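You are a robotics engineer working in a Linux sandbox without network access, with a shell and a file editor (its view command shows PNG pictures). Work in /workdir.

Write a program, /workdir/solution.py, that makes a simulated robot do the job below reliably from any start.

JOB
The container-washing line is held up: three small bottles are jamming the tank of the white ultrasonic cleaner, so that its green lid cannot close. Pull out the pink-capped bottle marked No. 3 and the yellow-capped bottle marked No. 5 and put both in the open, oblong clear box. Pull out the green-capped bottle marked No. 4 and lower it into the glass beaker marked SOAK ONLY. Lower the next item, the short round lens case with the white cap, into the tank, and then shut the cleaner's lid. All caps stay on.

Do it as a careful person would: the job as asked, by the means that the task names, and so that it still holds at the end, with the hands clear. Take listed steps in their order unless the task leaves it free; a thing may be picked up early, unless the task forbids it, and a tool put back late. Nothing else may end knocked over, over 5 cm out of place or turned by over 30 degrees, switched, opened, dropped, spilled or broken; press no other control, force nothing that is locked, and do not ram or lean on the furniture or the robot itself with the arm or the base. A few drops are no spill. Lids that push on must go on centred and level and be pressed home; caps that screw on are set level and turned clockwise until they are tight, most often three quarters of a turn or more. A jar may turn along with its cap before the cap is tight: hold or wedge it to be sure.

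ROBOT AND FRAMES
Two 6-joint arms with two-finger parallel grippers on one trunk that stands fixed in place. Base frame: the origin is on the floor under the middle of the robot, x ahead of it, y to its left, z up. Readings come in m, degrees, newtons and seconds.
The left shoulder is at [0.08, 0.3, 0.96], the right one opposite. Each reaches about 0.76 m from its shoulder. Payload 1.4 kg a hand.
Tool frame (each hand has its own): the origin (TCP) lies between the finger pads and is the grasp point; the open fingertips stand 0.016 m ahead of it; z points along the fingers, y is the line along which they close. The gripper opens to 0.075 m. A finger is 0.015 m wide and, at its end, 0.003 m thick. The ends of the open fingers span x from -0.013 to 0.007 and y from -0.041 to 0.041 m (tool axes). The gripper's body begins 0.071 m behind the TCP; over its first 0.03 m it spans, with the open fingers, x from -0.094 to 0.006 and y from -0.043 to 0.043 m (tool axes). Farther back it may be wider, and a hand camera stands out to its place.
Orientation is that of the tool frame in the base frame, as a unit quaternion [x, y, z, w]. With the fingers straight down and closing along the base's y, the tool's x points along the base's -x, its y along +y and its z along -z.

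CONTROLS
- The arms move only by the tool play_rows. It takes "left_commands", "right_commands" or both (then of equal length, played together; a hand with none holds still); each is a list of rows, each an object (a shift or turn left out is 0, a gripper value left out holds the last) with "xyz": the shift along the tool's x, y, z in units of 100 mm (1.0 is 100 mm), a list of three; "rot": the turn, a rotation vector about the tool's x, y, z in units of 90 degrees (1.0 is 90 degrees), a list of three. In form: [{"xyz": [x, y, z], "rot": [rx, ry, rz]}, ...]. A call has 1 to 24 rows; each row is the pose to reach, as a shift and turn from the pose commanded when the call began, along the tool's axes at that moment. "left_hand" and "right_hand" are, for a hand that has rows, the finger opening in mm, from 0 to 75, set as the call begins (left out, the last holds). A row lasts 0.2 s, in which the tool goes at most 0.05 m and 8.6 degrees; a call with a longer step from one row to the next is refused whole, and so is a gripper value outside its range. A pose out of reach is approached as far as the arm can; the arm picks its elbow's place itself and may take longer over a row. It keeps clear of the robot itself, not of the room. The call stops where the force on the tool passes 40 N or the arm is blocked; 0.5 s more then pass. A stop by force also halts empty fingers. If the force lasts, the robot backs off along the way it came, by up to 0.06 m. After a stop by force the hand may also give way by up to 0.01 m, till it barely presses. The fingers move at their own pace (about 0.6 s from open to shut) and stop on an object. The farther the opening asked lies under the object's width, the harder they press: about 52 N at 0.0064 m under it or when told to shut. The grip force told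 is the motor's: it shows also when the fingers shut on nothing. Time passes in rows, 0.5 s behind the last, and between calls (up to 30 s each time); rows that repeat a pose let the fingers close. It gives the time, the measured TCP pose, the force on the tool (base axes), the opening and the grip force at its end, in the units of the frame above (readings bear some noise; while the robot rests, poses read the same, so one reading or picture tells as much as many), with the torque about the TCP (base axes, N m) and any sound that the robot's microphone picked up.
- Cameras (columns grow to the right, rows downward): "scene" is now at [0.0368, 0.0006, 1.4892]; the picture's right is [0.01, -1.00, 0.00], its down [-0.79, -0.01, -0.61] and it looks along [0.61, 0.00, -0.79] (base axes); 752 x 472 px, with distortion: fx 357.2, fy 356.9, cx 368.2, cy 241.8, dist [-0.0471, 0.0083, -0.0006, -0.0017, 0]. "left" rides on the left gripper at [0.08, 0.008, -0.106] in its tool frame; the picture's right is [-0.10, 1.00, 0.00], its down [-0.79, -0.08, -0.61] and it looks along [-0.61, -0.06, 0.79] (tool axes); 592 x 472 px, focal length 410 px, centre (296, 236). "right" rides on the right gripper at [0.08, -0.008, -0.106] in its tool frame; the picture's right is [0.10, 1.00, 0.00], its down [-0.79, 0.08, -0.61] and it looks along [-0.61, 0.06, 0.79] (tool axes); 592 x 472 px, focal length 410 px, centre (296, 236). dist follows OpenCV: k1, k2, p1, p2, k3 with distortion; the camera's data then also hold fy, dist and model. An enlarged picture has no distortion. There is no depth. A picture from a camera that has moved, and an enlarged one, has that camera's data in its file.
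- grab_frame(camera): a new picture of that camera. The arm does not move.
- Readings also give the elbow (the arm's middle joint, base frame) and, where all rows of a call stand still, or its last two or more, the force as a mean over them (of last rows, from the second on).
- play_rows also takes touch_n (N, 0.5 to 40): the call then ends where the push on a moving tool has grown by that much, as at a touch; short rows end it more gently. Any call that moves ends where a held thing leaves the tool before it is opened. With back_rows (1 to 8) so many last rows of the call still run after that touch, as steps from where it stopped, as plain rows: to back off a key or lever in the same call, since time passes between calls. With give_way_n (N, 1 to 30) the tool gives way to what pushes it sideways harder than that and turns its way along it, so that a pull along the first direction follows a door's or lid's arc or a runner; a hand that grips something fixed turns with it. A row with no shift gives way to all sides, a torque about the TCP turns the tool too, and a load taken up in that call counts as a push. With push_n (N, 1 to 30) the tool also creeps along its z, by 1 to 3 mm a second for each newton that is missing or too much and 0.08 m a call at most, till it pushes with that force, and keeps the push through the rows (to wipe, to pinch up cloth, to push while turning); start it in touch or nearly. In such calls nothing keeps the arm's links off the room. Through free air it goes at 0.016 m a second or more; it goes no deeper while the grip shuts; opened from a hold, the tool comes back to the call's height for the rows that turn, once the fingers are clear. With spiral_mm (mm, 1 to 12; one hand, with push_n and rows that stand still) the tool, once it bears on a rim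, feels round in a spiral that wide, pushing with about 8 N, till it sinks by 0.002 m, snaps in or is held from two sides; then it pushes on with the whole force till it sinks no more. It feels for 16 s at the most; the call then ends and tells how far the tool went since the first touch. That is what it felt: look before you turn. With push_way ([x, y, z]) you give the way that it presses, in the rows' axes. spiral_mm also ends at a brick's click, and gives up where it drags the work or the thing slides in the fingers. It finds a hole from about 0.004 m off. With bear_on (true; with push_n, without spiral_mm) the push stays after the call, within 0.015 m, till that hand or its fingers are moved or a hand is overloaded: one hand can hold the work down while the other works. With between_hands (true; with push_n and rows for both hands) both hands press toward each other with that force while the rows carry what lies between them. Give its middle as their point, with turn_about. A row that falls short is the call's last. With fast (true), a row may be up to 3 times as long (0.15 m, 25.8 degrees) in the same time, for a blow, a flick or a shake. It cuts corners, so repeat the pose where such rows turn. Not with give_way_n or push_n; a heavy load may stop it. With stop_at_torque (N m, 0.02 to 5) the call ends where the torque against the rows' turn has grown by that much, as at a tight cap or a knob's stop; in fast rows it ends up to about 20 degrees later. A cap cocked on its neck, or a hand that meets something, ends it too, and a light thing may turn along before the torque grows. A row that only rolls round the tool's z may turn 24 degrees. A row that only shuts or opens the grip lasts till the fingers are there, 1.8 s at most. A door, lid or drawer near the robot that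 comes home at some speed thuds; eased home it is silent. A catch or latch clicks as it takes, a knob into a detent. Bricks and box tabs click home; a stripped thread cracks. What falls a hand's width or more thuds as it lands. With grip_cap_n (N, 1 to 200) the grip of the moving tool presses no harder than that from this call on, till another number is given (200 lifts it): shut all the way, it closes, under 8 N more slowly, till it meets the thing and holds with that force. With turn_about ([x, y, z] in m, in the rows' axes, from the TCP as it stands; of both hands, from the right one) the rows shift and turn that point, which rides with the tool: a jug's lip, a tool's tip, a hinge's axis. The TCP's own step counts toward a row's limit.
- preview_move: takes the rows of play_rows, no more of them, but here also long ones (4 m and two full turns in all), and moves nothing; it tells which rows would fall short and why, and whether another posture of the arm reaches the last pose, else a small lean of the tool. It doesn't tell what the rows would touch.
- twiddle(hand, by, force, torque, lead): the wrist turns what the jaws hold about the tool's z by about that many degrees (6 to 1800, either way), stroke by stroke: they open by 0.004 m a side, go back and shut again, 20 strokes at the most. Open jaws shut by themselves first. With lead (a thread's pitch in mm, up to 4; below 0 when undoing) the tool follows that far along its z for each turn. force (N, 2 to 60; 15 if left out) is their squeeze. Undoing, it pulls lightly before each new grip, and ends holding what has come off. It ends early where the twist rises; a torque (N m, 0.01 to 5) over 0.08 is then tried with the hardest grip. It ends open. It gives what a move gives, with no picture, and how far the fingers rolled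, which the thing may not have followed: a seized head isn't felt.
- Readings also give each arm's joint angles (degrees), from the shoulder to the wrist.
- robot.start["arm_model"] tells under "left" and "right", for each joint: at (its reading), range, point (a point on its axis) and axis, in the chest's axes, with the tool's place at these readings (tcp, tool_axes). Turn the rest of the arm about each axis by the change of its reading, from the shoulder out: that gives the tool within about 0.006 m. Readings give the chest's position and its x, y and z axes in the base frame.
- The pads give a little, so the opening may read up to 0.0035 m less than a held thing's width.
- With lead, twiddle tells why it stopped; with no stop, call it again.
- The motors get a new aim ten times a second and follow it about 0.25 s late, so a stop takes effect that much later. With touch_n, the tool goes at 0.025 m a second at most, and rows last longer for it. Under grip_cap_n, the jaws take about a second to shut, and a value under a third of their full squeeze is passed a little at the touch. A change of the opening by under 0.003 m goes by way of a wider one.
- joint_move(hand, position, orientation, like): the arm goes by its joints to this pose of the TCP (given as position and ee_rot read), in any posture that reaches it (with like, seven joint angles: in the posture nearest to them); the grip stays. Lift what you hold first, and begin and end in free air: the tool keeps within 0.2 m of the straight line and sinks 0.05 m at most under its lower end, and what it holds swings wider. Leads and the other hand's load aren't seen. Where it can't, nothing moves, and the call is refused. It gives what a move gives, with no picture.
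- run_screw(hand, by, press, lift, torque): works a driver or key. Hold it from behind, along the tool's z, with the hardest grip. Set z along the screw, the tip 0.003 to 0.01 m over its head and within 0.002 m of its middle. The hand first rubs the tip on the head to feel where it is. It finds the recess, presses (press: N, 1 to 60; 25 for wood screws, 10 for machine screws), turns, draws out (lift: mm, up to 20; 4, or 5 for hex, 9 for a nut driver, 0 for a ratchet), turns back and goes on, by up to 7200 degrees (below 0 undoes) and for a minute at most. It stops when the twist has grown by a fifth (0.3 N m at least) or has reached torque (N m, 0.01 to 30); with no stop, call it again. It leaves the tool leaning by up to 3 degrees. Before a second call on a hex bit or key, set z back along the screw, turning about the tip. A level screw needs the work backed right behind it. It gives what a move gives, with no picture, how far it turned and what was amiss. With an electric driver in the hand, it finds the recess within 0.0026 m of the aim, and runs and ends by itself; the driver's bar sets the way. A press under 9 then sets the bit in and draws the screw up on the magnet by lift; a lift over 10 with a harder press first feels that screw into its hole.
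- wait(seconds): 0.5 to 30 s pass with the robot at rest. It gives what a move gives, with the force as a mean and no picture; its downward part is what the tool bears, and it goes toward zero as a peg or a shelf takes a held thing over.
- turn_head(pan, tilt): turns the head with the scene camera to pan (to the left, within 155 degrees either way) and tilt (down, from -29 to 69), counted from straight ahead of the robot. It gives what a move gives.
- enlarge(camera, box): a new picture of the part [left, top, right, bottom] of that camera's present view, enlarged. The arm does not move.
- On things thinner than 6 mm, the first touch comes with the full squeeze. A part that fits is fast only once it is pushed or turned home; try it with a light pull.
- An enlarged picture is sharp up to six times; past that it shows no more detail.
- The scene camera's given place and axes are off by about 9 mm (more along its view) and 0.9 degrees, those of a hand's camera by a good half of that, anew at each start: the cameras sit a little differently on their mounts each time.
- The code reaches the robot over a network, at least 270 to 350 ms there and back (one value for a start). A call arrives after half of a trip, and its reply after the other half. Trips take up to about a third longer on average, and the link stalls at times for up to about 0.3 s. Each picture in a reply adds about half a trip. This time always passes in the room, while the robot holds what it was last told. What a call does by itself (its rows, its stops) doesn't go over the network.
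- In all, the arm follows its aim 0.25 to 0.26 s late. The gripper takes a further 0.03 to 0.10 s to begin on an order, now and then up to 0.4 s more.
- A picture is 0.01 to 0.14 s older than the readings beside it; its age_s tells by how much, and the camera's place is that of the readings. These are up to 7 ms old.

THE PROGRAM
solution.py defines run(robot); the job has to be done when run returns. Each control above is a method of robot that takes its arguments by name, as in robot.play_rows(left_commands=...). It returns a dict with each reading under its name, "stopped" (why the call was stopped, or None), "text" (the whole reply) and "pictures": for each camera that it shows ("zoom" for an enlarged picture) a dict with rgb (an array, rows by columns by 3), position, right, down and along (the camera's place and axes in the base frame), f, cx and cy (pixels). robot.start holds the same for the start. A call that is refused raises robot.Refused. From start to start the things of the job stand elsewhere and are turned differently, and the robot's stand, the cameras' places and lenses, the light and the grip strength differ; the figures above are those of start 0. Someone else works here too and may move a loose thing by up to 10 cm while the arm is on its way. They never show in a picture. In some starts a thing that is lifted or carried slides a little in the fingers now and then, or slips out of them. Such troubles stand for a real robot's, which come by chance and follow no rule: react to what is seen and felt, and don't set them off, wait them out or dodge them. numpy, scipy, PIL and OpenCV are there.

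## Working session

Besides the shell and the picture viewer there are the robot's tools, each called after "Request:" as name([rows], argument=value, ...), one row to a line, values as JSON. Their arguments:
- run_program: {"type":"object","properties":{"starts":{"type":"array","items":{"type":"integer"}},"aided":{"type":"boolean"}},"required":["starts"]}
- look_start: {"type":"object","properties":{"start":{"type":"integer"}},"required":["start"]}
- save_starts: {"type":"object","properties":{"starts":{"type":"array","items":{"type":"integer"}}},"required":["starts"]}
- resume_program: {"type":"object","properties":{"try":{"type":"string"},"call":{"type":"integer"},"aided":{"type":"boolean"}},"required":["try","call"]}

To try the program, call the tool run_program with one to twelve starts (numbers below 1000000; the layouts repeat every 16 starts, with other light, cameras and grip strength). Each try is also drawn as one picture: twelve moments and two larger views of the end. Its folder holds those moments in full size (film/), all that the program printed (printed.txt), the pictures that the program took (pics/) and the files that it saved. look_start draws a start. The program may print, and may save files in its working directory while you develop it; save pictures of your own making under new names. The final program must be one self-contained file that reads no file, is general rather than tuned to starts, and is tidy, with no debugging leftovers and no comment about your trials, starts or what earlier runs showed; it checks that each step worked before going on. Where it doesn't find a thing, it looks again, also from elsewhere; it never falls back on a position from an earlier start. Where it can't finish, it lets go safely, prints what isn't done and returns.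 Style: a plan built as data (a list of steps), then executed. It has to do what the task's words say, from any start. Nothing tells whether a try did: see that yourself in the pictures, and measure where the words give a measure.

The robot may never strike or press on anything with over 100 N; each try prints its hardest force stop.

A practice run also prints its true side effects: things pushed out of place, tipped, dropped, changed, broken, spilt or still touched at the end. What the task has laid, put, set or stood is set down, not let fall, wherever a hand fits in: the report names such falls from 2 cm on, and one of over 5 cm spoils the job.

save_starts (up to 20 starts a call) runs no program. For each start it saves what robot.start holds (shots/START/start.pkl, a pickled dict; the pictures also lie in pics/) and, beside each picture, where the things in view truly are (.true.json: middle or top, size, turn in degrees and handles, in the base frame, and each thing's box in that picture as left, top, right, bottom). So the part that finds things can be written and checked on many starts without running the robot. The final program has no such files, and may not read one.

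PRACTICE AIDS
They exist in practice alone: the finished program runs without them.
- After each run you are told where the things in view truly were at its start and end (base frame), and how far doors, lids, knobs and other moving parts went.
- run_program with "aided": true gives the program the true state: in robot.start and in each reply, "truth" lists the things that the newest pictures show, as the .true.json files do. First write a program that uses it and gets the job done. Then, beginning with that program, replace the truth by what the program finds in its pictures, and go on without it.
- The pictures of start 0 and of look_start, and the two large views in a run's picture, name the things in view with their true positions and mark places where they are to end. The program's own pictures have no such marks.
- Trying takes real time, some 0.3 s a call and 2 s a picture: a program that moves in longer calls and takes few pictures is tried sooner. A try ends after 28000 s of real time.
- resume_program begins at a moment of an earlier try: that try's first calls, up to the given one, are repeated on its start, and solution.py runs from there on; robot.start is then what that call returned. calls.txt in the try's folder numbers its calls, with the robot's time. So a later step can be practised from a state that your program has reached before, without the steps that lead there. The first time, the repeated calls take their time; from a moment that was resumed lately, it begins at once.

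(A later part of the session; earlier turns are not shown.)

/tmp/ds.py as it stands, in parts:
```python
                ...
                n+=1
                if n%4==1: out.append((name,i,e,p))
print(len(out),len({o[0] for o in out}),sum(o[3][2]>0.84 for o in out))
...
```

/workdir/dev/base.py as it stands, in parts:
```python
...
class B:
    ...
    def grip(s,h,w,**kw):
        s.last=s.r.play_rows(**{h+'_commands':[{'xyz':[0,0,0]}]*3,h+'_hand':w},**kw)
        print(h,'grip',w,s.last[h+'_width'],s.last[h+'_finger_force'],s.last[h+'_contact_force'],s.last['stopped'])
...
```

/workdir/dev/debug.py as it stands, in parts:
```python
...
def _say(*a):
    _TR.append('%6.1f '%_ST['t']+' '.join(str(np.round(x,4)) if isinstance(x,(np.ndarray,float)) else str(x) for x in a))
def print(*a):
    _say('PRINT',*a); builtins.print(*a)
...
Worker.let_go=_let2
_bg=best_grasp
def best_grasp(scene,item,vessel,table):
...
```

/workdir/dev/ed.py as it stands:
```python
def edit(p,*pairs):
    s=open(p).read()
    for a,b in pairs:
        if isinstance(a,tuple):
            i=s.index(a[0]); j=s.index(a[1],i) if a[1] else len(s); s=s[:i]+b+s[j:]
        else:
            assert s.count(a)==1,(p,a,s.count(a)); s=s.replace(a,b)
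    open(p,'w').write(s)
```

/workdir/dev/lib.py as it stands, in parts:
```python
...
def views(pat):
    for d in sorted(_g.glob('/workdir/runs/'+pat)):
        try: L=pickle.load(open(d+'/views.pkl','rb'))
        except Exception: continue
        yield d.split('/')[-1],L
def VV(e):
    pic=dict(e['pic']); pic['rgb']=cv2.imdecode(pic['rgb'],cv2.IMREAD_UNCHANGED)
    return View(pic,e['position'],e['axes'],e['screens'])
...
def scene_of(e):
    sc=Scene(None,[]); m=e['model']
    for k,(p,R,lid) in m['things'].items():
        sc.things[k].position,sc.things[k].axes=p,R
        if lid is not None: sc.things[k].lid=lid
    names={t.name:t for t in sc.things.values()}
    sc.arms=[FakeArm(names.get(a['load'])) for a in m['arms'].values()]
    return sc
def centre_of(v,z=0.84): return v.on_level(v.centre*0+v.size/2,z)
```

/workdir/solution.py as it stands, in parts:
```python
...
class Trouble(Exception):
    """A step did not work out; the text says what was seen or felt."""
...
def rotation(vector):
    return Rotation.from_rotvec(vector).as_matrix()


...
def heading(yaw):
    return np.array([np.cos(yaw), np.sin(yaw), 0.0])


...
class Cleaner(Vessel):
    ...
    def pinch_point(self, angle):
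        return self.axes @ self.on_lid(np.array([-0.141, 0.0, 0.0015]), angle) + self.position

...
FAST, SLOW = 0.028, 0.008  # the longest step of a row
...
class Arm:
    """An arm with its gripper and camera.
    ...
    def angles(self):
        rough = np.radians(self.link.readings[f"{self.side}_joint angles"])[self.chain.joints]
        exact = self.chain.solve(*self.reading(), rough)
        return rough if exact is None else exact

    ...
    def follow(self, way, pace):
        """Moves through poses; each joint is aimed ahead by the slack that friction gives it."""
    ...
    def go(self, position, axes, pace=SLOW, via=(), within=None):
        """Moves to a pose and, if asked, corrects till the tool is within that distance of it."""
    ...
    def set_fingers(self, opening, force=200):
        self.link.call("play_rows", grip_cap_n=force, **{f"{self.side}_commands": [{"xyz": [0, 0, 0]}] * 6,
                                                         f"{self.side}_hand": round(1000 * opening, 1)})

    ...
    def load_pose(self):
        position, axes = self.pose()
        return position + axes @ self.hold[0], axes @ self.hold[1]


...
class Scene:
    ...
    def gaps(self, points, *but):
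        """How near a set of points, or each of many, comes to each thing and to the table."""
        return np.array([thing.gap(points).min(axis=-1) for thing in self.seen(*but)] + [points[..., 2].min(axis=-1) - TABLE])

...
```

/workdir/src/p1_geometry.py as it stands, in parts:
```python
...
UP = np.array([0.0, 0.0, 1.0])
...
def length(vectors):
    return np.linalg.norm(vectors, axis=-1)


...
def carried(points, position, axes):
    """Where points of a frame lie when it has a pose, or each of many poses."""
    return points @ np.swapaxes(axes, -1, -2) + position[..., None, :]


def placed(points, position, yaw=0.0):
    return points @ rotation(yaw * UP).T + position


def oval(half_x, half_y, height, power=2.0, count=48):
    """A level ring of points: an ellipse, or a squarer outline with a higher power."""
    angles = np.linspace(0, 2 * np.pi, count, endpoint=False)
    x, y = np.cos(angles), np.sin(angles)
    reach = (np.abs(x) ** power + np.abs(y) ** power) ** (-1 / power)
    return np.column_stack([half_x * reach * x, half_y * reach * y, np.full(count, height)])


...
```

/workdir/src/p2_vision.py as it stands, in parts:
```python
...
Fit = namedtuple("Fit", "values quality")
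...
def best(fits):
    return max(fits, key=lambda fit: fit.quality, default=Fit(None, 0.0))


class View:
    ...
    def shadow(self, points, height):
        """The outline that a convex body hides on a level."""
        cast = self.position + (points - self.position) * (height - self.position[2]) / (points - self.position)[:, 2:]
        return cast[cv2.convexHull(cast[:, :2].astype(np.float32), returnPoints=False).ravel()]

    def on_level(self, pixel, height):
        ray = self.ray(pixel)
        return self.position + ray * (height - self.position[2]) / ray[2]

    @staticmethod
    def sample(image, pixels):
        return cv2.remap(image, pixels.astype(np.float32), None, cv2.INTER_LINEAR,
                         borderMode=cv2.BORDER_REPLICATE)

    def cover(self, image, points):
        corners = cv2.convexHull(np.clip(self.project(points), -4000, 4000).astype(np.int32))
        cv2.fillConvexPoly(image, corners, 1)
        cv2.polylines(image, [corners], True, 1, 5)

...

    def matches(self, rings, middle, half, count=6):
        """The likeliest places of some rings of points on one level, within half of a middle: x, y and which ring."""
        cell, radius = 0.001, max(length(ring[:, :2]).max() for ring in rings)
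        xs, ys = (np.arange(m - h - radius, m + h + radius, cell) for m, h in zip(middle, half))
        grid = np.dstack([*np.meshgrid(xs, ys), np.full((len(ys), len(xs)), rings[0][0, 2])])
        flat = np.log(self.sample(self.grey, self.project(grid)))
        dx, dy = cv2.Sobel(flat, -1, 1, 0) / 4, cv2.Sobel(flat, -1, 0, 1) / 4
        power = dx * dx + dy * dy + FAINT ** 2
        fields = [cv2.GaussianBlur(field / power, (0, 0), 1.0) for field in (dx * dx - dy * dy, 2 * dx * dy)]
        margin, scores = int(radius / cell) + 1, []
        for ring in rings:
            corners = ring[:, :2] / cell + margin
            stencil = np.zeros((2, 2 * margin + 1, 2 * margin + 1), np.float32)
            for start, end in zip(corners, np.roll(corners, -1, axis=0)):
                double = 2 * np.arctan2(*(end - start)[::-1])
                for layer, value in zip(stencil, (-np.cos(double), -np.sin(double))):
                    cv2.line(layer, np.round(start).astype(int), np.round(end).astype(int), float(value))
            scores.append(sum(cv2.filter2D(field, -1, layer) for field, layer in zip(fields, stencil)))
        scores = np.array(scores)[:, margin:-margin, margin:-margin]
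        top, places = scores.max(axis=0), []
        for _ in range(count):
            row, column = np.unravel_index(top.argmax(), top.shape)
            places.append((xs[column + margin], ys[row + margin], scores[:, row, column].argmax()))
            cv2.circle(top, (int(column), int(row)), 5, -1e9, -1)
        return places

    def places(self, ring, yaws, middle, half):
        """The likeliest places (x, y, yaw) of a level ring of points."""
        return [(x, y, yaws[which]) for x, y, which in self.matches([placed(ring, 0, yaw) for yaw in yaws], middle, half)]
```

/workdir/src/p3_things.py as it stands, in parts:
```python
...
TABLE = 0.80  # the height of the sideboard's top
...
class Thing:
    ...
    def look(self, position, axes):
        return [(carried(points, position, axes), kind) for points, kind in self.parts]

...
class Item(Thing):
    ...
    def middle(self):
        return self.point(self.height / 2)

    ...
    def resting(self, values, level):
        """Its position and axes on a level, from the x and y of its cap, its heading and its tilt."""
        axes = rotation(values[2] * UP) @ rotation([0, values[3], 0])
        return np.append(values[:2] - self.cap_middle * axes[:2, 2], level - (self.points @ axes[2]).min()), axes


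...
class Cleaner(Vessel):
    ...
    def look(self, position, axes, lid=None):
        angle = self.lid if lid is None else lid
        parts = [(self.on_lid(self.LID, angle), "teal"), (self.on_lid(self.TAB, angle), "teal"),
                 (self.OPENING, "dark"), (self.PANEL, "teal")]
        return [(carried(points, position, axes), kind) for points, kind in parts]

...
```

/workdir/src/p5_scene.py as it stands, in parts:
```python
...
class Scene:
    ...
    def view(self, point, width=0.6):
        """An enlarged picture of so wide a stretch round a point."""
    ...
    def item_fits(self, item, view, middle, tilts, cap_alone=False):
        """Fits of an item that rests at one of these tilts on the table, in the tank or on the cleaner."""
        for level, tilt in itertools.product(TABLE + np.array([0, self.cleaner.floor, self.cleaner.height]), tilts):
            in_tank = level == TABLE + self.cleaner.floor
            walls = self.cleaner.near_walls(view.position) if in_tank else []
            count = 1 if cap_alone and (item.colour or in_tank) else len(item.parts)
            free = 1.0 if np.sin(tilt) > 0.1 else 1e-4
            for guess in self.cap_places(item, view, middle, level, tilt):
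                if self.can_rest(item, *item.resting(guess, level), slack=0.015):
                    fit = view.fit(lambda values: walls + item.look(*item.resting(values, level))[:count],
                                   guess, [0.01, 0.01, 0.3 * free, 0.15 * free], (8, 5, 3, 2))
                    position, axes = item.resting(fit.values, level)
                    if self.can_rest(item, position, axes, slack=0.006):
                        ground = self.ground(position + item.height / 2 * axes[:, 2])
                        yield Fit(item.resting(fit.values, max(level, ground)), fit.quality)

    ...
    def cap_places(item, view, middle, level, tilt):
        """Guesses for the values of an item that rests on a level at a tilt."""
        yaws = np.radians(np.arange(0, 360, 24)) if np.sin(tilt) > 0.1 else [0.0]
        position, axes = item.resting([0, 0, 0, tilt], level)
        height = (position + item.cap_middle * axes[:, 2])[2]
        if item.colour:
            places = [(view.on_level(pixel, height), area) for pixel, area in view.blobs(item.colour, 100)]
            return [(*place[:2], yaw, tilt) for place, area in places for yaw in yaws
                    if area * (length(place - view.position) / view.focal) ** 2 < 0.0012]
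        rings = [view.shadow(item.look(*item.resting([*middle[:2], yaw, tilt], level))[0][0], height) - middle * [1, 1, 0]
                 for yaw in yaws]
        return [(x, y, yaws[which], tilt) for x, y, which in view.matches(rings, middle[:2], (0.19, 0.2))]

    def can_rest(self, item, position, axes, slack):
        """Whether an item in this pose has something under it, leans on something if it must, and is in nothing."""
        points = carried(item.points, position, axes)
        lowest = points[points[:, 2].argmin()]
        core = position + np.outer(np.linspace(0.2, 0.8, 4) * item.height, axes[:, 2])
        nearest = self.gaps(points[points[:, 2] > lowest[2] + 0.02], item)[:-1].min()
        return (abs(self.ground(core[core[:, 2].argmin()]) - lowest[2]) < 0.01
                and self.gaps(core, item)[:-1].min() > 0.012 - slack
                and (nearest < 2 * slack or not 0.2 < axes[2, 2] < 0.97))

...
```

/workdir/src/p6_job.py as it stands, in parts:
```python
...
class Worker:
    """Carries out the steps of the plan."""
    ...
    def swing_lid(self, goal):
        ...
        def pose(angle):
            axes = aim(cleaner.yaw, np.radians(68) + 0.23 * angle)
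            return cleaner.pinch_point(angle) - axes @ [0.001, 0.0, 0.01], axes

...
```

View /tmp/m.png

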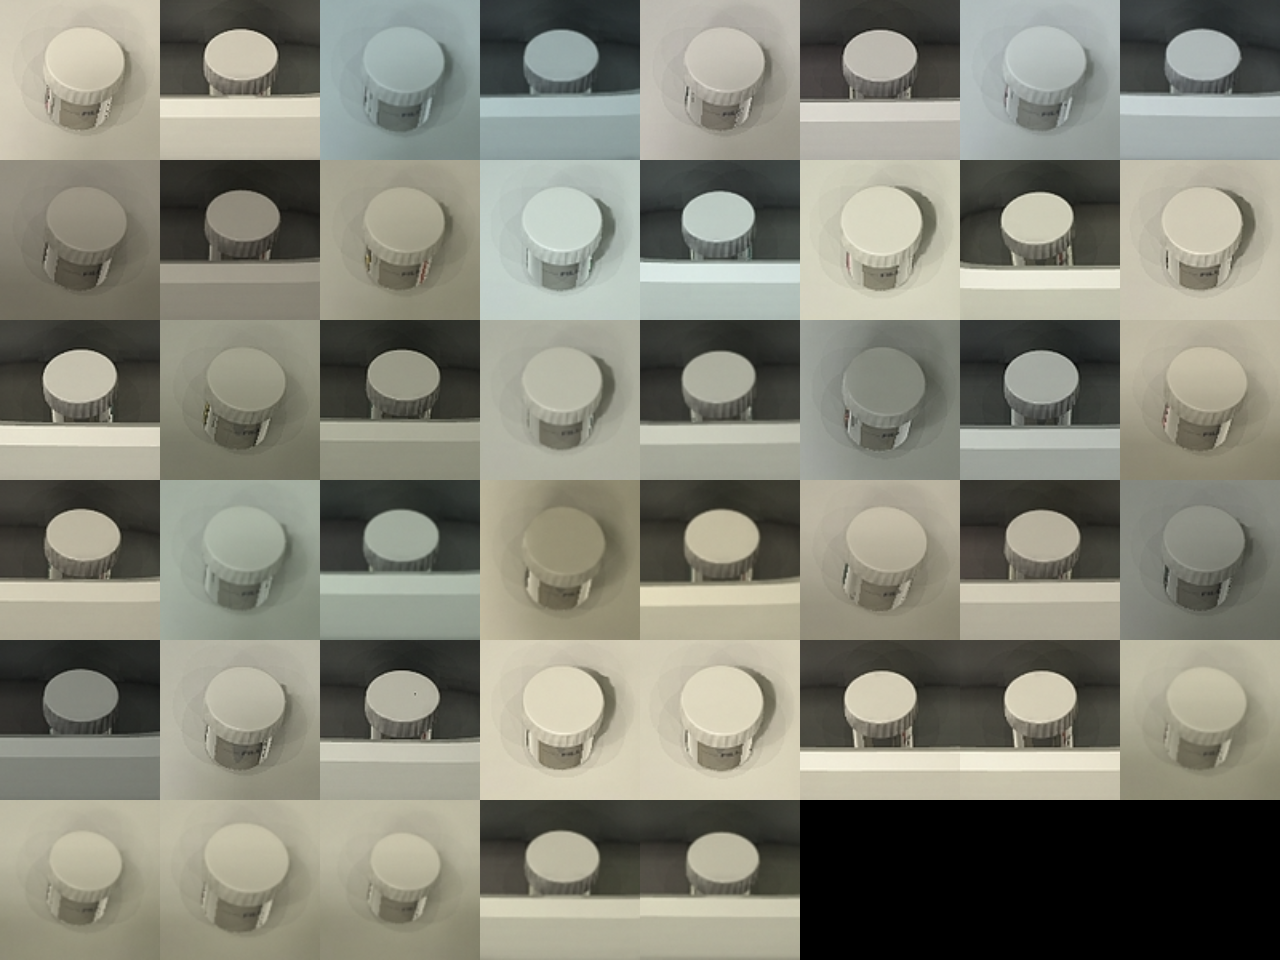

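```bash
cd /workdir; sed -i 's/if n%4==1:/if n%2==1:/' /tmp/ds.py; python3 /tmp/ds.py
python3 - <<'E'
import sys; sys.path.insert(0,'dev')
from ed import edit
edit('src/p2_vision.py',
('''    def matches(self, rings, middle, half, count=6):
        """The likeliest places of some rings of points on one level, within half of a middle: x, y and which ring."""''',
'''    def matches(self, rings, middle, half):
        """Places for some rings of points on one level, within half of a middle, the likeliest first: x, y and which ring."""'''),
('''        top, places = scores.max(axis=0), []
        for _ in range(count):
            row, column = np.unravel_index(top.argmax(), top.shape)
            places.append((xs[column + margin], ys[row + margin], scores[:, row, column].argmax()))
            cv2.circle(top, (int(column), int(row)), 5, -1e9, -1)
        return places
''','''        top = scores.max(axis=0)
        for _ in range(60):
            row, column = np.unravel_index(top.argmax(), top.shape)
            yield xs[column + margin], ys[row + margin], scores[:, row, column].argmax()
            cv2.circle(top, (int(column), int(row)), 5, -1e9, -1)
'''),
('''        return [(x, y, yaws[which]) for x, y, which in self.matches([placed(ring, 0, yaw) for yaw in yaws], middle, half)]''',
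'''        matches = self.matches([placed(ring, 0, yaw) for yaw in yaws], middle, half)
        return [(x, y, yaws[which]) for x, y, which in itertools.islice(matches, 6)]'''))
edit('src/p5_scene.py',
(('''            for guess in self.cap_places(''','''    @staticmethod
    def cap_places'''),
'''            guesses = (guess for guess in self.cap_places(item, view, middle, level, tilt)
                       if self.can_rest(item, *item.resting(guess, level), slack=0.015))
            for guess in itertools.islice(guesses, None if item.colour else 8):
                fit = view.fit(lambda values: walls + item.look(*item.resting(values, level))[:count],
                               guess, [0.01, 0.01, 0.3 * free, 0.15 * free], (8, 5, 3, 2))
                position, axes = item.resting(fit.values, level)
                if self.can_rest(item, position, axes, slack=0.006):
                    ground = self.ground(position + item.height / 2 * axes[:, 2])
                    yield Fit(item.resting(fit.values, max(level, ground)), fit.quality)

'''),
(('''        rings = [view.shadow(''','''    def can_rest'''),
'''        face = item.points if tilt else oval(item.radius, item.radius, item.height)
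        rings = [view.shadow(carried(face, *item.resting([*middle[:2], yaw, tilt], level)), height) - middle * [1, 1, 0]
                 for yaw in yaws]
        return ((x, y, yaws[which], tilt) for x, y, which in view.matches(rings, middle[:2], (0.19, 0.2)))

'''))
E
cat > /tmp/t1.py <<'E'
import sys,time; sys.path.insert(0,'/workdir/dev')
from lib import *
ds=pickle.load(open('/tmp/case_ds.pkl','rb'))
for name,i,e,p in ds:
    v=VV(e); sc=scene_of(e); it=sc.things['case']; it.position=None; c=centre_of(v); c[2]=TABLE
    t=time.time()
    st=list(sc.item_fits(it,v,c,[0.0],cap_alone=True)); t1=time.time()-t
    al=list(sc.item_fits(it,v,c,[0.0,*it.tilts])); t2=time.time()-t-t1
    ok=lambda f:length(f.values[0]-p)<0.004 and f.values[1][2,2]>0.97
    near=lambda f:length(f.values[0]+0.02*f.values[1][:,2]-p-0.02*UP)<0.02
    g=lambda fs:'%.2f'%best(fs).quality
    w=best(f for f in al if not near(f))
    print(name[4:],i,'%.2f'%p[2],'stand true',g(filter(ok,st)),'false',g(f for f in st if not ok(f)),'| all true',g(filter(ok,al)),'near',g(f for f in al if near(f) and not ok(f)),'far %.2f'%w.quality,w.values and np.round(np.append(w.values[0]-sc.cleaner.position,w.values[1][2,2]),2),'%.1f %.1f'%(t1,t2))
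E
python3 /tmp/t1.py
```

```text
71 20 24
start105 12 0.80 stand true 0.76 false 0.39 | all true 0.76 near 0.66 far 0.58 [ 0.12  0.05  0.04 -1.  ] 0.2 1.8
start105 48 0.80 stand true 0.74 false 0.41 | all true 0.74 near 0.66 far 0.49 [ 0.   -0.27  0.02  0.17] 0.2 1.6
start105 60 0.86 stand true 0.84 false 0.48 | all true 0.84 near 0.36 far 0.66 [ 0.05 -0.02  0.08 -0.02] 0.2 1.5
start106 12 0.80 stand true 0.70 false 0.41 | all true 0.70 near 0.48 far 0.54 [ 0.12 -0.    0.04 -1.  ] 0.2 1.7
start106 48 0.80 stand true 0.72 false 0.41 | all true 0.72 near 0.58 far 0.44 [-0.12 -0.28  0.02  0.15] 0.2 1.7
start106 60 0.86 stand true 0.83 false 0.42 | all true 0.83 near 0.00 far 0.62 [ 0.04 -0.03  0.08  0.02] 0.2 1.8
start107 10 0.80 stand true 0.70 false 0.41 | all true 0.70 near 0.67 far 0.55 [ 0.12  0.06  0.04 -1.  ] 0.2 1.8
start107 48 0.80 stand true 0.70 false 0.43 | all true 0.70 near 0.62 far 0.43 [-0.01 -0.05  0.06  1.  ] 0.2 1.7
start107 60 0.86 stand true 0.83 false 0.45 | all true 0.84 near 0.36 far 0.48 [ 0.03 -0.    0.1  -1.  ] 0.2 1.8
start108 12 0.80 stand true 0.70 false 0.38 | all true 0.70 near 0.65 far 0.51 [ 0.12 -0.01  0.04 -1.  ] 0.2 1.8
start108 48 0.80 stand true 0.67 false 0.21 | all true 0.67 near 0.54 far 0.38 [-0.09 -0.31  0.02  0.09] 0.2 1.6
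start108 60 0.86 stand true 0.80 false 0.49 | all true 0.80 near 0.00 far 0.66 [ 0.04 -0.03  0.08 -0.  ] 0.2 1.7
start109 10 0.80 stand true 0.73 false 0.40 | all true 0.73 near 0.43 far 0.55 [ 0.12 -0.01  0.04 -1.  ] 0.2 1.7
start109 46 0.80 stand true 0.72 false 0.44 | all true 0.72 near 0.60 far 0.44 [-0.02 -0.05  0.06  1.  ] 0.2 1.7
start109 58 0.86 stand true 0.72 false 0.54 | all true 0.73 near 0.40 far 0.64 [ 0.05 -0.03  0.08 -0.  ] 0.2 1.7
start110 12 0.80 stand true 0.72 false 0.43 | all true 0.72 near 0.61 far 0.60 [ 0.12  0.05  0.04 -1.  ] 0.2 1.7
start110 60 0.86 stand true 0.83 false 0.42 | all true 0.83 near 0.38 far 0.65 [ 0.05  0.    0.08 -0.  ] 0.2 1.7
start111 12 0.80 stand true 0.70 false 0.39 | all true 0.70 near 0.63 far 0.54 [ 0.12  0.01  0.04 -1.  ] 0.2 1.7
start111 48 0.80 stand true 0.70 false 0.39 | all true 0.70 near 0.65 far 0.46 [-0.09 -0.27  0.02  0.24] 0.2 1.7
start111 60 0.86 stand true 0.71 false 0.50 | all true 0.73 near 0.41 far 0.58 [ 0.05  0.02  0.08 -0.01] 0.2 1.5
start112 12 0.80 stand true 0.67 false 0.35 | all true 0.67 near 0.71 far 0.57 [ 0.13  0.07  0.02 -0.07] 0.2 1.9
start112 50 0.80 stand true 0.69 false 0.41 | all true 0.69 near 0.59 far 0.41 [-0.01  0.05  0.06  1.  ] 0.2 1.6
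start112 61 0.86 stand true 0.71 false 0.36 | all true 0.72 near 0.39 far 0.55 [ 0.03  0.03  0.1  -1.  ] 0.2 1.9
start113 10 0.80 stand true 0.70 false 0.40 | all true 0.70 near 0.40 far 0.51 [ 0.08 -0.05  0.04 -1.  ] 0.2 1.8
start113 35 0.80 stand true 0.73 false 0.40 | all true 0.73 near 0.69 far 0.48 [ 0.02 -0.23  0.02  0.16] 0.2 1.7
start113 43 0.86 stand true 0.75 false 0.51 | all true 0.74 near 0.36 far 0.55 [0.05 0.01 0.08 0.02] 0.2 1.7
start114 10 0.80 stand true 0.75 false 0.41 | all true 0.75 near 0.00 far 0.58 [ 0.12 -0.01  0.04 -1.  ] 0.2 1.7
start114 35 0.80 stand true 0.72 false 0.43 | all true 0.72 near 0.52 far 0.49 [-0.05 -0.19  0.02  0.18] 0.2 1.7
start114 43 0.86 stand true 0.84 false 0.48 | all true 0.84 near 0.40 far 0.71 [ 0.05 -0.02  0.08 -0.01] 0.2 1.6
start115 10 0.80 stand true 0.71 false 0.37 | all true 0.71 near 0.00 far 0.55 [ 0.12  0.01  0.04 -1.  ] 0.2 1.7
start115 35 0.80 stand true 0.72 false 0.42 | all true 0.72 near 0.63 far 0.42 [-0.01 -0.05  0.06  1.  ] 0.2 1.7
start115 43 0.86 stand true 0.76 false 0.53 | all true 0.75 near 0.38 far 0.53 [-0.02  0.04  0.06  1.  ] 0.2 1.7
start116 11 0.80 stand true 0.80 false 0.36 | all true 0.80 near 0.59 far 0.53 [ 0.11  0.06  0.04 -1.  ] 0.2 1.8
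start116 36 0.80 stand true 0.74 false 0.40 | all true 0.74 near 0.57 far 0.42 [-0.   -0.27  0.02  0.05] 0.2 1.5
start116 44 0.86 stand true 0.79 false 0.48 | all true 0.80 near 0.36 far 0.53 [ 0.03 -0.    0.1  -1.  ] 0.2 1.6
start117 10 0.80 stand true 0.74 false 0.28 | all true 0.74 near 0.41 far 0.40 [ 0.12 -0.07  0.02  0.17] 0.2 1.8
start117 35 0.80 stand true 0.72 false 0.41 | all true 0.72 near 0.49 far 0.42 [-0.11 -0.25  0.02  0.18] 0.2 1.7
start117 43 0.86 stand true 0.80 false 0.37 | all true 0.81 near 0.38 far 0.66 [ 0.05 -0.03  0.08  0.01] 0.2 1.7
start118 12 0.80 stand true 0.72 false 0.39 | all true 0.72 near 0.58 far 0.51 [ 0.12 -0.    0.04 -1.  ] 0.2 1.9
start118 37 0.80 stand true 0.71 false 0.42 | all true 0.71 near 0.63 far 0.42 [-0.03 -0.26  0.02  0.05] 0.2 1.6
start118 45 0.86 stand true 0.82 false 0.49 | all true 0.82 near 0.00 far 0.49 [-0.02 -0.05  0.06  1.  ] 0.2 1.7
start119 12 0.80 stand true 0.72 false 0.37 | all true 0.72 near 0.54 far 0.65 [ 0.13  0.06  0.02 -0.08] 0.2 1.9
start119 37 0.80 stand true 0.71 false 0.38 | all true 0.71 near 0.55 far 0.38 [-0.01 -0.05  0.06  1.  ] 0.2 1.7
start119 45 0.86 stand true 0.79 false 0.44 | all true 0.80 near 0.34 far 0.57 [ 0.05 -0.02  0.08  0.03] 0.2 1.6
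start120 10 0.80 stand true 0.70 false 0.39 | all true 0.70 near 0.38 far 0.55 [ 0.12 -0.01  0.04 -1.  ] 0.2 1.8
start120 35 0.80 stand true 0.74 false 0.43 | all true 0.74 near 0.58 far 0.44 [-0.03 -0.17  0.02  0.12] 0.2 1.7
start120 43 0.86 stand true 0.80 false 0.48 | all true 0.80 near 0.39 far 0.48 [-0.01 -0.05  0.06  1.  ] 0.2 1.7
start121 12 0.80 stand true 0.72 false 0.47 | all true 0.72 near 0.61 far 0.54 [ 0.12 -0.    0.04 -1.  ] 0.2 1.7
start121 39 0.80 stand true 0.72 false 0.44 | all true 0.72 near 0.62 far 0.44 [-0.01 -0.06  0.06  1.  ] 0.2 1.8
start121 47 0.86 stand true 0.82 false 0.48 | all true 0.82 near 0.36 far 0.67 [ 0.04 -0.02  0.08  0.01] 0.2 1.9
start122 12 0.80 stand true 0.73 false 0.44 | all true 0.73 near 0.61 far 0.58 [ 0.12 -0.    0.04 -1.  ] 0.2 1.9
start122 39 0.80 stand true 0.71 false 0.41 | all true 0.71 near 0.57 far 0.42 [-0.1  -0.25  0.02  0.11] 0.2 1.7
start122 47 0.86 stand true 0.76 false 0.55 | all true 0.77 near 0.38 far 0.67 [ 0.05 -0.03  0.08 -0.  ] 0.2 1.8
start128 12 0.80 stand true 0.78 false 0.41 | all true 0.78 near 0.72 far 0.58 [ 0.13  0.07  0.02 -0.07] 0.2 1.8
start128 34 0.80 stand true 0.77 false 0.44 | all true 0.77 near 0.61 far 0.55 [0.   0.06 0.08 0.03] 0.2 1.6
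start128 64 0.80 stand true 0.78 false 0.38 | all true 0.78 near 0.75 far 0.40 [ 0.04 -0.3   0.02  0.15] 0.2 1.6
start128 72 0.80 stand true 0.77 false 0.39 | all true 0.77 near 0.70 far 0.43 [ 0.04 -0.3   0.02  0.16] 0.2 1.8
start128 81 0.86 stand true 0.76 false 0.51 | all true 0.78 near 0.53 far 0.54 [ 0.03  0.    0.1  -1.  ] 0.2 1.9
start128 89 0.86 stand true 0.76 false 0.44 | all true 0.77 near 0.56 far 0.56 [ 0.03  0.    0.1  -1.  ] 0.2 1.8
start128 91 0.86 stand true 0.76 false 0.48 | all true 0.78 near 0.54 far 0.58 [0.05 0.01 0.08 0.09] 0.2 1.8
start141 10 0.80 stand true 0.68 false 0.45 | all true 0.68 near 0.00 far 0.59 [ 0.12 -0.01  0.04 -1.  ] 0.2 1.6
start141 17 0.80 stand true 0.72 false 0.24 | all true 0.72 near 0.59 far 0.43 [-0.2  -0.18  0.02  0.15] 0.2 1.7
start141 34 0.80 stand true 0.69 false 0.42 | all true 0.69 near 0.58 far 0.45 [-0.2  -0.18  0.02  0.14] 0.2 1.8
start141 51 0.80 stand true 0.68 false 0.40 | all true 0.68 near 0.60 far 0.46 [-0.2  -0.18  0.02  0.16] 0.2 1.7
start141 58 0.80 stand true 0.75 false 0.37 | all true 0.75 near 0.45 far 0.43 [-0.2  -0.18  0.02  0.16] 0.2 1.7
start141 67 0.80 stand true 0.72 false 0.43 | all true 0.72 near 0.57 far 0.44 [-0.14 -0.19  0.02  0.09] 0.2 1.6
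start141 72 0.80 stand true 0.71 false 0.47 | all true 0.71 near 0.55 far 0.47 [-0.02 -0.05  0.06  1.  ] 0.2 1.6
start141 77 0.80 stand true 0.69 false 0.44 | all true 0.69 near 0.59 far 0.44 [-0.01 -0.05  0.06  1.  ] 0.2 1.6
start141 85 0.86 stand true 0.83 false 0.46 | all true 0.83 near 0.00 far 0.61 [ 0.04 -0.01  0.08  0.01] 0.2 1.4
start141 92 0.86 stand true 0.81 false 0.50 | all true 0.81 near 0.00 far 0.61 [ 0.04 -0.01  0.08 -0.02] 0.2 1.6
start141 94 0.86 stand true 0.81 false 0.48 | all true 0.81 near 0.00 far 0.60 [ 0.04 -0.01  0.08 -0.01] 0.2 1.6
```

```bash
cd /workdir; cat > dev/faults.py <<'E'

# ================= practice-only faults of my own making, to exercise the recoveries
import zlib
_F={}
def _pick_fault(robot):
    rng=np.random.default_rng(zlib.crc32(robot.start['pictures']['scene']['rgb'][::40,::40].tobytes())+SALT); _F.clear()
    if not FAULTS: return
    _F['rng']=rng; _F['list']=[]
    for group in FAULTS:
        kind,item=group[rng.integers(len(group))]
        f=dict(kind=kind,item=item,done=False,rows=int(rng.integers(3,ROWS)),tilt=float(rng.choice(TILTS)),count=0); _F['list'].append(f); _say('PRINT fault planned',kind,item,f['rows'],f['tilt'])
def _due(kind,thing):
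    w=_ST['worker']
    return next((f for f in _F.get('list',[]) if f['kind']==kind and not f['done'] and w.things[f['item']] is thing),None)
_play=Arm.play
def _play2(self,aims):
    f=self.load and _due('drop',self.load)
    if f:
        left=f['rows']-f['count']; f['count']+=len(aims)
        if left<=len(aims):
            f['done']=True; _play(self,aims[:max(left,1)]); rng=_F['rng']
            if f['tilt'] and self.load_pose()[0][2]>self.link_ground()+0.012:
                p,R=self.pose(); a=rng.uniform(0,2*np.pi)
                try: self.follow([(p+0.012*UP,rotation(np.radians(f['tilt'])*heading(a))@R)],FAST)
                except Trouble as t: _say('tilt failed',t)
            _say('PRINT fault drop',self.load.name,'foot',self.load_pose()[0]-_ST['worker'].cleaner.position)
            self.set_fingers(self.width+0.02); self.set_fingers(0.0); self.aimed=self.angles()
            raise Trouble('the arm was stopped: (made up) the held thing left')
    _play(self,aims)
Arm.play=_play2
Arm.link_ground=lambda s:_ST['worker'].scene.ground(s.load_pose()[0])
def _shove(thing,keep):
    rng=_F['rng']; sc=_ST['worker'].scene
    for _ in range(200):
        p=thing.position+rng.uniform(0.03,0.1)*heading(rng.uniform(0,2*np.pi))
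        ring=p+oval(thing.radius+max(thing.core),thing.radius+max(thing.core),0.02)
        if sc.gaps(ring,thing)[:-1].min()>0.005 and -0.19<p[0]-sc.cleaner.position[0]<0.06: break
    _say('PRINT fault belief',thing.name,np.round(p-thing.position,3)); thing.position=p
_pickf=Worker.pick
def _pick2(self,item,grasp):
    f=_due('move',item)
    if f:
        f['done']=True; old=item.position; _shove(item,None); grasp=grasp._replace(position=grasp.position+item.position-old)
    f=_due('slide',item)
    if f:
        f['done']=True; _F['slide']=True; _say('PRINT fault slide',item.name)
    _pickf(self,item,grasp)
Worker.pick=_pick2
_take=Arm.take_up
def _take2(self,item,grip):
    _take(self,item,grip)
    if _F.pop('slide',False):
        self.load=None; p,R=self.pose(); self.set_fingers(grip.width+0.005); self.go(p+0.005*UP,R,within=0.002); self.set_fingers(0.0); self.load=item
Arm.take_up=_take2
_putf=Worker.put
def _put2(self,arm,vessel,table=None):
    f=_due('move',vessel)
    if f: f['done']=True; _shove(vessel,None)
    _putf(self,arm,vessel,table)
Worker.put=_put2
_winit3=Worker.__init__
def _winit4(self,robot): _winit3(self,robot); _pick_fault(robot)
Worker.__init__=_winit4
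E
cat > dev/build.sh <<'E'
#!/bin/sh
cd /workdir; cat src/p[0-9]*.py > solution.py
[ "$1" = final ] || cat dev/debug.py >> solution.py
[ "$1" = faults ] && { echo "$2" >> solution.py; cat dev/faults.py >> solution.py; }
python3 -c "import solution"; wc -l solution.py
E
python3 - <<'E'
import sys; sys.path.insert(0,'dev')
from ed import edit
edit('dev/debug.py',
("_bg=best_grasp",'''_setf=Arm.set_fingers
def _setf2(self,opening,force=200):
    if opening==0.066 and abs(self.width-0.0436)<0.005 and self.pose()[0][0]>0.45 and _ST['last']:
        self.view(); w=_ST['worker']; w.scene.view(w.cleaner.pinch_point(0),0.25)
        _say('PRINT lid before release',[(t.get('angle'),t.get('turned_to'),t['centre']) for t in _ST['truth'] if t['name']=='ultrasonic cleaner lid'], 'v',_VIEWS[0].n,'force',self.link.readings[self.side+'_contact_force'])
    _setf(self,opening,force)
Arm.set_fingers=_setf2
_bg=best_grasp'''))
edit('src/p6_job.py',("np.radians(68) + 0.23 * angle","np.radians(50) + 0.43 * angle"))
E
python3 - <<'E'
import pickle
L=pickle.load(open('/workdir/runs/011_start141/views.pkl','rb'))
print([t for t in L[-1]['truth'] if 'lid' in t['name']])
E
```

```text
[{'name': 'ultrasonic cleaner lid', 'centre': [0.649, -0.06, 0.924], 'handles': [[0.577, -0.06, 0.923]], 'moves': 'turns', 'axis': [-0.01, 1.0, 0.0], 'pivot': [0.717, -0.059, 0.922], 'now': -0.0, 'shut_open': [0.0, 105.0]}]
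```

```bash
cd /workdir; sed -i "s/(t.get('angle'),t.get('turned_to'),t\['centre'\])/t['now']/" dev/debug.py; dev/build.sh faults "FAULTS=[[('drop','case')],[('drop','pink'),('drop','yellow'),('drop','green')]]; ROWS=24; TILTS=[0,25,40]; SALT=1"
```

```text
1623 solution.py
```

Request:
run_program(starts=[129,130,131,132], aided=true)

```text
start 129: the program ran to its end; ended at 402 s after 228 calls; force stops 0; side effects: none; picture: runs/012_start129/film.png
truly, at the start (base frame, m): travel bottle middle [0.6, 0.088, 0.902], turned -90.0 degrees; travel box middle [0.536, 0.298, 0.83], turned -66.0 degrees; travel bottle middle [0.6, 0.04, 0.902], turned -90.0 degrees; travel bottle middle [0.6, -0.008, 0.902], turned -90.0 degrees; soaking beaker middle [0.564, -0.152, 0.847], turned 93.0 degrees; ultrasonic cleaner middle [0.602, 0.04, 0.859], turned -90.0 degrees; ultrasonic cleaner lid middle [0.667, 0.04, 0.99], turned to 88.0 degrees (shut 0.0, open 105.0); dial middle [0.47, -0.33, 0.848], turned to 0.0 degrees (shut 0.0, open 355.0); kitchen timer middle [0.47, -0.33, 0.817], turned -90.0 degrees; ultrasonic cleaner time key middle [0.532, 0.084, 0.853], slid to -0.0 (shut 0.0, open 0.002); sponge middle [0.47, 0.54, 0.816]; lens case cap middle [0.44, -0.04, 0.833], turned -90.0 degrees; travel bottle cap middle [0.6, 0.088, 0.935], turned -90.0 degrees; kitchen roll middle [0.7, -0.33, 0.915], turned -90.0 degrees; spray bottle trigger middle [0.663, 0.42, 1.025], turned to -0.0 degrees (shut 0.0, open 20.0); ultrasonic cleaner start key middle [0.532, -0.004, 0.853], slid to -0.0 (shut 0.0, open 0.002)
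truly, at the end (base frame, m): travel bottle middle [0.542, 0.265, 0.844], turned -19.0 degrees; travel box middle [0.536, 0.298, 0.83], turned -66.0 degrees; travel bottle middle [0.594, 0.084, 0.879], turned -58.0 degrees; travel bottle middle [0.6, -0.008, 0.902], turned -90.0 degrees; soaking beaker middle [0.564, -0.152, 0.847], turned 93.0 degrees; lens case middle [0.44, -0.04, 0.818], turned -90.0 degrees; ultrasonic cleaner middle [0.602, 0.04, 0.859], turned -90.0 degrees; ultrasonic cleaner lid middle [0.667, 0.04, 0.99], turned to 88.0 degrees (shut 0.0, open 105.0); dial middle [0.47, -0.33, 0.848], turned to 0.0 degrees (shut 0.0, open 355.0); sponge middle [0.47, 0.54, 0.816]; kitchen timer middle [0.47, -0.33, 0.817], turned -90.0 degrees; travel bottle cap middle [0.542, 0.265, 0.877], turned -19.0 degrees; spray bottle trigger middle [0.663, 0.42, 1.025], turned to -0.0 degrees (shut 0.0, open 20.0); spray bottle middle [0.7, 0.42, 0.935], turned 0.0 degrees; kitchen scale tare button middle [0.329, 0.79, 0.769], slid to -0.0 (shut 0.0, open 0.002); large water bottle middle [0.7, 0.55, 0.956], turned -90.0 degrees
truly, parts that move: ultrasonic cleaner lid turns from 0 (shut) to 105 (open) degrees: 88 at the start, 88 to 88 on the way, 88 at the end; dial turns from 0 (shut) to 355 (open) degrees: 0 at the start, 0 to 0 on the way, 0 at the end; ultrasonic cleaner time key slides from 0 (shut) to 2 (open) mm: -0 at the start, -0 to -0 on the way, -0 at the end; spray bottle trigger turns from 0 (shut) to 20 (open) degrees: -0 at the start, -0 to -0 on the way, -0 at the end; ultrasonic cleaner start key slides from 0 (shut) to 2 (open) mm: -0 at the start, -0 to -0 on the way, -0 at the end; kitchen scale tare button slides from 0 (shut) to 2 (open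) mm: -0 at the start, -0 to -0 on the way, -0 at the end
Trouble (put the yellow-capped bottle No. 5 in the clear box): the arm was stopped: (made up) the held thing left
Trouble (put the yellow-capped bottle No. 5 in the clear box): the yellow-capped bottle is not where it was seen
Trouble (put the yellow-capped bottle No. 5 in the clear box): the yellow-capped bottle is not where it was seen
Trouble (put the yellow-capped bottle No. 5 in the clear box): the yellow-capped bottle is not where it was seen
Trouble (put the yellow-capped bottle No. 5 in the clear box): the yellow-capped bottle is not where it was seen
Trouble (put the yellow-capped bottle No. 5 in the clear box): the yellow-capped bottle is not where it was seen
Not done: put the yellow-capped bottle No. 5 in the clear box; lower the green-capped bottle No. 4 into the beaker; lower the lens case into the tank; check that everything is in its place; shut the cleaner's lid

start 130: the program ran to its end; ended at 459 s after 246 calls; force stops 0; side effects: spare bottle was dropped, not set down; picture: runs/012_start130/film.png
truly, at the start (base frame, m): travel bottle middle [0.65, -0.012, 0.902], turned -90.0 degrees; travel box middle [0.506, 0.2, 0.83], turned -109.0 degrees; travel bottle middle [0.65, -0.06, 0.902], turned -90.0 degrees; travel bottle middle [0.65, -0.108, 0.902], turned -90.0 degrees; soaking beaker middle [0.521, -0.248, 0.847], turned 44.0 degrees; lens case middle [0.49, -0.14, 0.818], turned -90.0 degrees; ultrasonic cleaner middle [0.652, -0.06, 0.859], turned -90.0 degrees; ultrasonic cleaner lid middle [0.717, -0.06, 0.99], turned to 88.0 degrees (shut 0.0, open 105.0); dial middle [0.52, -0.43, 0.848], turned to 0.0 degrees (shut 0.0, open 355.0); lens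 case cap middle [0.49, -0.14, 0.833], turned -90.0 degrees; kitchen timer middle [0.52, -0.43, 0.817], turned -90.0 degrees; sponge middle [0.52, 0.44, 0.816]; ultrasonic cleaner start key middle [0.582, -0.104, 0.853], slid to -0.0 (shut 0.0, open 0.002); travel bottle cap middle [0.65, -0.108, 0.935], turned -90.0 degrees; ultrasonic cleaner time key middle [0.582, -0.016, 0.853], slid to -0.0 (shut 0.0, open 0.002); spray bottle trigger middle [0.713, 0.32, 1.025], turned to -0.0 degrees (shut 0.0, open 20.0)
truly, at the end (base frame, m): travel bottle middle [0.516, 0.233, 0.844], turned -34.0 degrees; travel box middle [0.506, 0.2, 0.83], turned -109.0 degrees; travel bottle middle [0.494, 0.17, 0.844], turned -43.0 degrees; travel bottle middle [0.656, -0.07, 0.879], turned 15.0 degrees; soaking beaker middle [0.521, -0.248, 0.847], turned 44.0 degrees; lens case middle [0.49, -0.14, 0.818], turned -90.0 degrees; ultrasonic cleaner middle [0.652, -0.06, 0.859], turned -90.0 degrees; ultrasonic cleaner lid middle [0.717, -0.06, 0.99], turned to 87.9 degrees (shut 0.0, open 105.0); dial middle [0.52, -0.43, 0.848], turned to 0.0 degrees (shut 0.0, open 355.0); kitchen timer middle [0.52, -0.43, 0.817], turned -90.0 degrees; sponge middle [0.52, 0.44, 0.816]; travel bottle cap middle [0.516, 0.233, 0.877], turned -34.0 degrees; travel bottle cap middle [0.494, 0.17, 0.877], turned -43.0 degrees; lens case cap middle [0.49, -0.14, 0.833], turned -90.0 degrees
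truly, parts that move: ultrasonic cleaner lid turns from 0 (shut) to 105 (open) degrees: 88 at the start, 87.9 to 88 on the way, 87.9 at the end; dial turns from 0 (shut) to 355 (open) degrees: 0 at the start, 0 to 0 on the way, 0 at the end; ultrasonic cleaner start key slides from 0 (shut) to 2 (open) mm: -0 at the start, -0 to -0 on the way, -0 at the end; ultrasonic cleaner time key slides from 0 (shut) to 2 (open) mm: -0 at the start, -0 to -0 on the way, -0 at the end; spray bottle trigger turns from 0 (shut) to 20 (open) degrees: -0 at the start, -0 to -0 on the way, -0 at the end; top sideboard drawer slides from 0 (shut) to 308 (open) mm: 0 at the start, 0 to 0 on the way, 0 at the end
Trouble (lower the green-capped bottle No. 4 into the beaker): the arm was stopped: (made up) the held thing left
Trouble (lower the green-capped bottle No. 4 into the beaker): the green-capped bottle is not where it was seen
Trouble (lower the green-capped bottle No. 4 into the beaker): the green-capped bottle is not where it was seen
Trouble (lower the green-capped bottle No. 4 into the beaker): the green-capped bottle is not where it was seen
Trouble (lower the green-capped bottle No. 4 into the beaker): the green-capped bottle is not where it was seen
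Trouble (lower the green-capped bottle No. 4 into the beaker): the green-capped bottle is not where it was seen
Not done: lower the green-capped bottle No. 4 into the beaker; lower the lens case into the tank; check that everything is in its place; shut the cleaner's lid

start 131: the program ran to its end; ended at 552 s after 316 calls; force stops 0; side effects: lens case was dropped, not set down; picture: runs/012_start131/film.png
truly, at the start (base frame, m): travel bottle middle [0.65, 0.088, 0.902], turned -90.0 degrees; travel box middle [0.556, 0.274, 0.83], turned 14.0 degrees; travel bottle middle [0.65, 0.04, 0.902], turned -90.0 degrees; travel bottle middle [0.65, -0.008, 0.902], turned -90.0 degrees; soaking beaker middle [0.495, -0.147, 0.847], turned 76.0 degrees; ultrasonic cleaner middle [0.652, 0.04, 0.859], turned -90.0 degrees; ultrasonic cleaner lid middle [0.717, 0.04, 0.99], turned to 88.0 degrees (shut 0.0, open 105.0); dial middle [0.52, -0.33, 0.848], turned to 0.0 degrees (shut 0.0, open 355.0); kitchen timer middle [0.52, -0.33, 0.817], turned -90.0 degrees; sponge middle [0.52, 0.54, 0.816]; lens case cap middle [0.49, -0.04, 0.833], turned -90.0 degrees; ultrasonic cleaner time key middle [0.582, 0.084, 0.853], slid to -0.0 (shut 0.0, open 0.002); travel bottle cap middle [0.65, 0.088, 0.935], turned -90.0 degrees; ultrasonic cleaner start key middle [0.582, -0.004, 0.853], slid to -0.0 (shut 0.0, open 0.002); kitchen roll middle [0.75, -0.33, 0.915], turned -90.0 degrees; top sideboard drawer middle [0.561, 0.11, 0.631], slid to 0.0 (shut 0.0, open 0.308)
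truly, at the end (base frame, m): travel bottle middle [0.585, 0.28, 0.844], turned -36.0 degrees; travel box middle [0.556, 0.274, 0.83], turned 14.0 degrees; travel bottle middle [0.543, 0.264, 0.844], turned -9.0 degrees; travel bottle middle [0.501, -0.141, 0.844], turned -113.0 degrees; soaking beaker middle [0.498, -0.146, 0.847], turned 77.0 degrees; ultrasonic cleaner middle [0.652, 0.04, 0.859], turned -90.0 degrees; ultrasonic cleaner lid middle [0.717, 0.04, 0.99], turned to 88.0 degrees (shut 0.0, open 105.0); dial middle [0.52, -0.33, 0.848], turned to 0.0 degrees (shut 0.0, open 355.0); kitchen timer middle [0.52, -0.33, 0.817], turned -90.0 degrees; travel bottle cap middle [0.543, 0.264, 0.877], turned -9.0 degrees; sponge middle [0.52, 0.54, 0.816]; travel bottle cap middle [0.585, 0.28, 0.877], turned -36.0 degrees; travel bottle cap middle [0.501, -0.141, 0.877], turned -113.0 degrees
truly, parts that move: ultrasonic cleaner lid turns from 0 (shut) to 105 (open) degrees: 88 at the start, 88 to 88 on the way, 88 at the end; dial turns from 0 (shut) to 355 (open) degrees: 0 at the start, 0 to 0 on the way, 0 at the end; ultrasonic cleaner time key slides from 0 (shut) to 2 (open) mm: -0 at the start, -0 to -0 on the way, -0 at the end; ultrasonic cleaner start key slides from 0 (shut) to 2 (open) mm: -0 at the start, -0 to -0 on the way, -0 at the end; top sideboard drawer slides from 0 (shut) to 308 (open) mm: 0 at the start, 0 to 0 on the way, 0 at the end; spray bottle trigger turns from 0 (shut) to 20 (open) degrees: -0 at the start, -0 to -0 on the way, -0 at the end
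Trouble (put the pink-capped bottle No. 3 in the clear box): the arm was stopped: (made up) the held thing left
Trouble (lower the lens case into the tank): the arm was stopped: (made up) the held thing left
Trouble (lower the lens case into the tank): the right arm cannot take the pose at [ 0.46 -0.15  1.  ]
Trouble (lower the lens case into the tank): the right arm cannot take the pose at [ 0.32 -0.2   1.  ]
Trouble (lower the lens case into the tank): the left arm cannot take the pose at [0.44 0.08 1.04]
Trouble (lower the lens case into the tank): the left arm cannot take the pose at [0.33 0.12 1.04]
Trouble (lower the lens case into the tank): the left arm cannot take the pose at [0.38 0.14 1.04]
Not done: lower the lens case into the tank; check that everything is in its place; shut the cleaner's lid

start 132: the program ran to its end; ended at 359 s after 203 calls; force stops 0; side effects: none; picture: runs/012_start132/film.png
truly, at the start (base frame, m): travel bottle middle [0.6, 0.038, 0.902], turned -90.0 degrees; travel box middle [0.502, 0.19, 0.83], turned 160.0 degrees; travel bottle middle [0.6, -0.01, 0.902], turned -90.0 degrees; travel bottle middle [0.6, -0.058, 0.902], turned -90.0 degrees; soaking beaker middle [0.539, -0.266, 0.847], turned -150.0 degrees; ultrasonic cleaner middle [0.602, -0.01, 0.859], turned -90.0 degrees; ultrasonic cleaner lid middle [0.667, -0.01, 0.99], turned to 88.0 degrees (shut 0.0, open 105.0); dial middle [0.47, -0.38, 0.848], turned to 0.0 degrees (shut 0.0, open 355.0); kitchen timer middle [0.47, -0.38, 0.817], turned -90.0 degrees; sponge middle [0.47, 0.49, 0.816]; lens case cap middle [0.44, -0.09, 0.833], turned -90.0 degrees; ultrasonic cleaner start key middle [0.532, -0.054, 0.853], slid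 to -0.0 (shut 0.0, open 0.002); ultrasonic cleaner time key middle [0.532, 0.034, 0.853], slid to -0.0 (shut 0.0, open 0.002); spray bottle trigger middle [0.663, 0.37, 1.025], turned to -0.0 degrees (shut 0.0, open 20.0); spray bottle middle [0.7, 0.37, 0.935], turned 0.0 degrees; kitchen roll middle [0.7, -0.38, 0.915], turned -90.0 degrees
truly, at the end (base frame, m): travel bottle middle [0.606, 0.03, 0.898], turned -54.0 degrees; travel box middle [0.502, 0.19, 0.83], turned 160.0 degrees; travel bottle middle [0.599, -0.012, 0.902], turned -81.0 degrees; travel bottle middle [0.6, -0.058, 0.902], turned -90.0 degrees; soaking beaker middle [0.539, -0.266, 0.847], turned -150.0 degrees; lens case middle [0.44, -0.09, 0.818], turned -90.0 degrees; ultrasonic cleaner middle [0.602, -0.01, 0.859], turned -90.0 degrees; ultrasonic cleaner lid middle [0.679, -0.01, 0.989], turned to 97.9 degrees (shut 0.0, open 105.0); dial middle [0.47, -0.38, 0.848], turned to 0.0 degrees (shut 0.0, open 355.0); kitchen timer middle [0.47, -0.38, 0.817], turned -90.0 degrees; sponge middle [0.47, 0.49, 0.816]; kitchen scale tare button middle [0.329, 0.74, 0.769], slid to -0.0 (shut 0.0, open 0.002); lens case cap middle [0.44, -0.09, 0.833], turned -90.0 degrees; spray bottle trigger middle [0.663, 0.37, 1.025], turned to -0.0 degrees (shut 0.0, open 20.0); kitchen roll middle [0.7, -0.38, 0.915], turned -90.0 degrees; large water bottle middle [0.7, 0.5, 0.956], turned -90.0 degrees
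truly, parts that move: ultrasonic cleaner lid turns from 0 (shut) to 105 (open) degrees: 88 at the start, 88 to 97.9 on the way, 97.9 at the end; dial turns from 0 (shut) to 355 (open) degrees: 0 at the start, 0 to 0 on the way, 0 at the end; ultrasonic cleaner start key slides from 0 (shut) to 2 (open) mm: -0 at the start, -0 to -0 on the way, -0 at the end; ultrasonic cleaner time key slides from 0 (shut) to 2 (open) mm: -0 at the start, -0 to -0 on the way, -0 at the end; spray bottle trigger turns from 0 (shut) to 20 (open) degrees: -0 at the start, -0 to -0 on the way, -0 at the end; kitchen scale tare button slides from 0 (shut) to 2 (open) mm: -0 at the start, -0 to -0 on the way, -0 at the end
Trouble (put the pink-capped bottle No. 3 in the clear box): the arm was stopped: (made up) the held thing left
Trouble (put the pink-capped bottle No. 3 in the clear box): the left hand stays 15 mm from its goal
Trouble (put the pink-capped bottle No. 3 in the clear box): the left hand stays 15 mm from its goal
Trouble (put the pink-capped bottle No. 3 in the clear box): the left hand stays 18 mm from its goal
Trouble (put the pink-capped bottle No. 3 in the clear box): the left hand stays 17 mm from its goal
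Trouble (put the pink-capped bottle No. 3 in the clear box): the left hand stays 16 mm from its goal
Not done: put the pink-capped bottle No. 3 in the clear box; put the yellow-capped bottle No. 5 in the clear box; lower the green-capped bottle No. 4 into the beaker; lower the lens case into the tank; check that everything is in its place; shut the cleaner's lid
```

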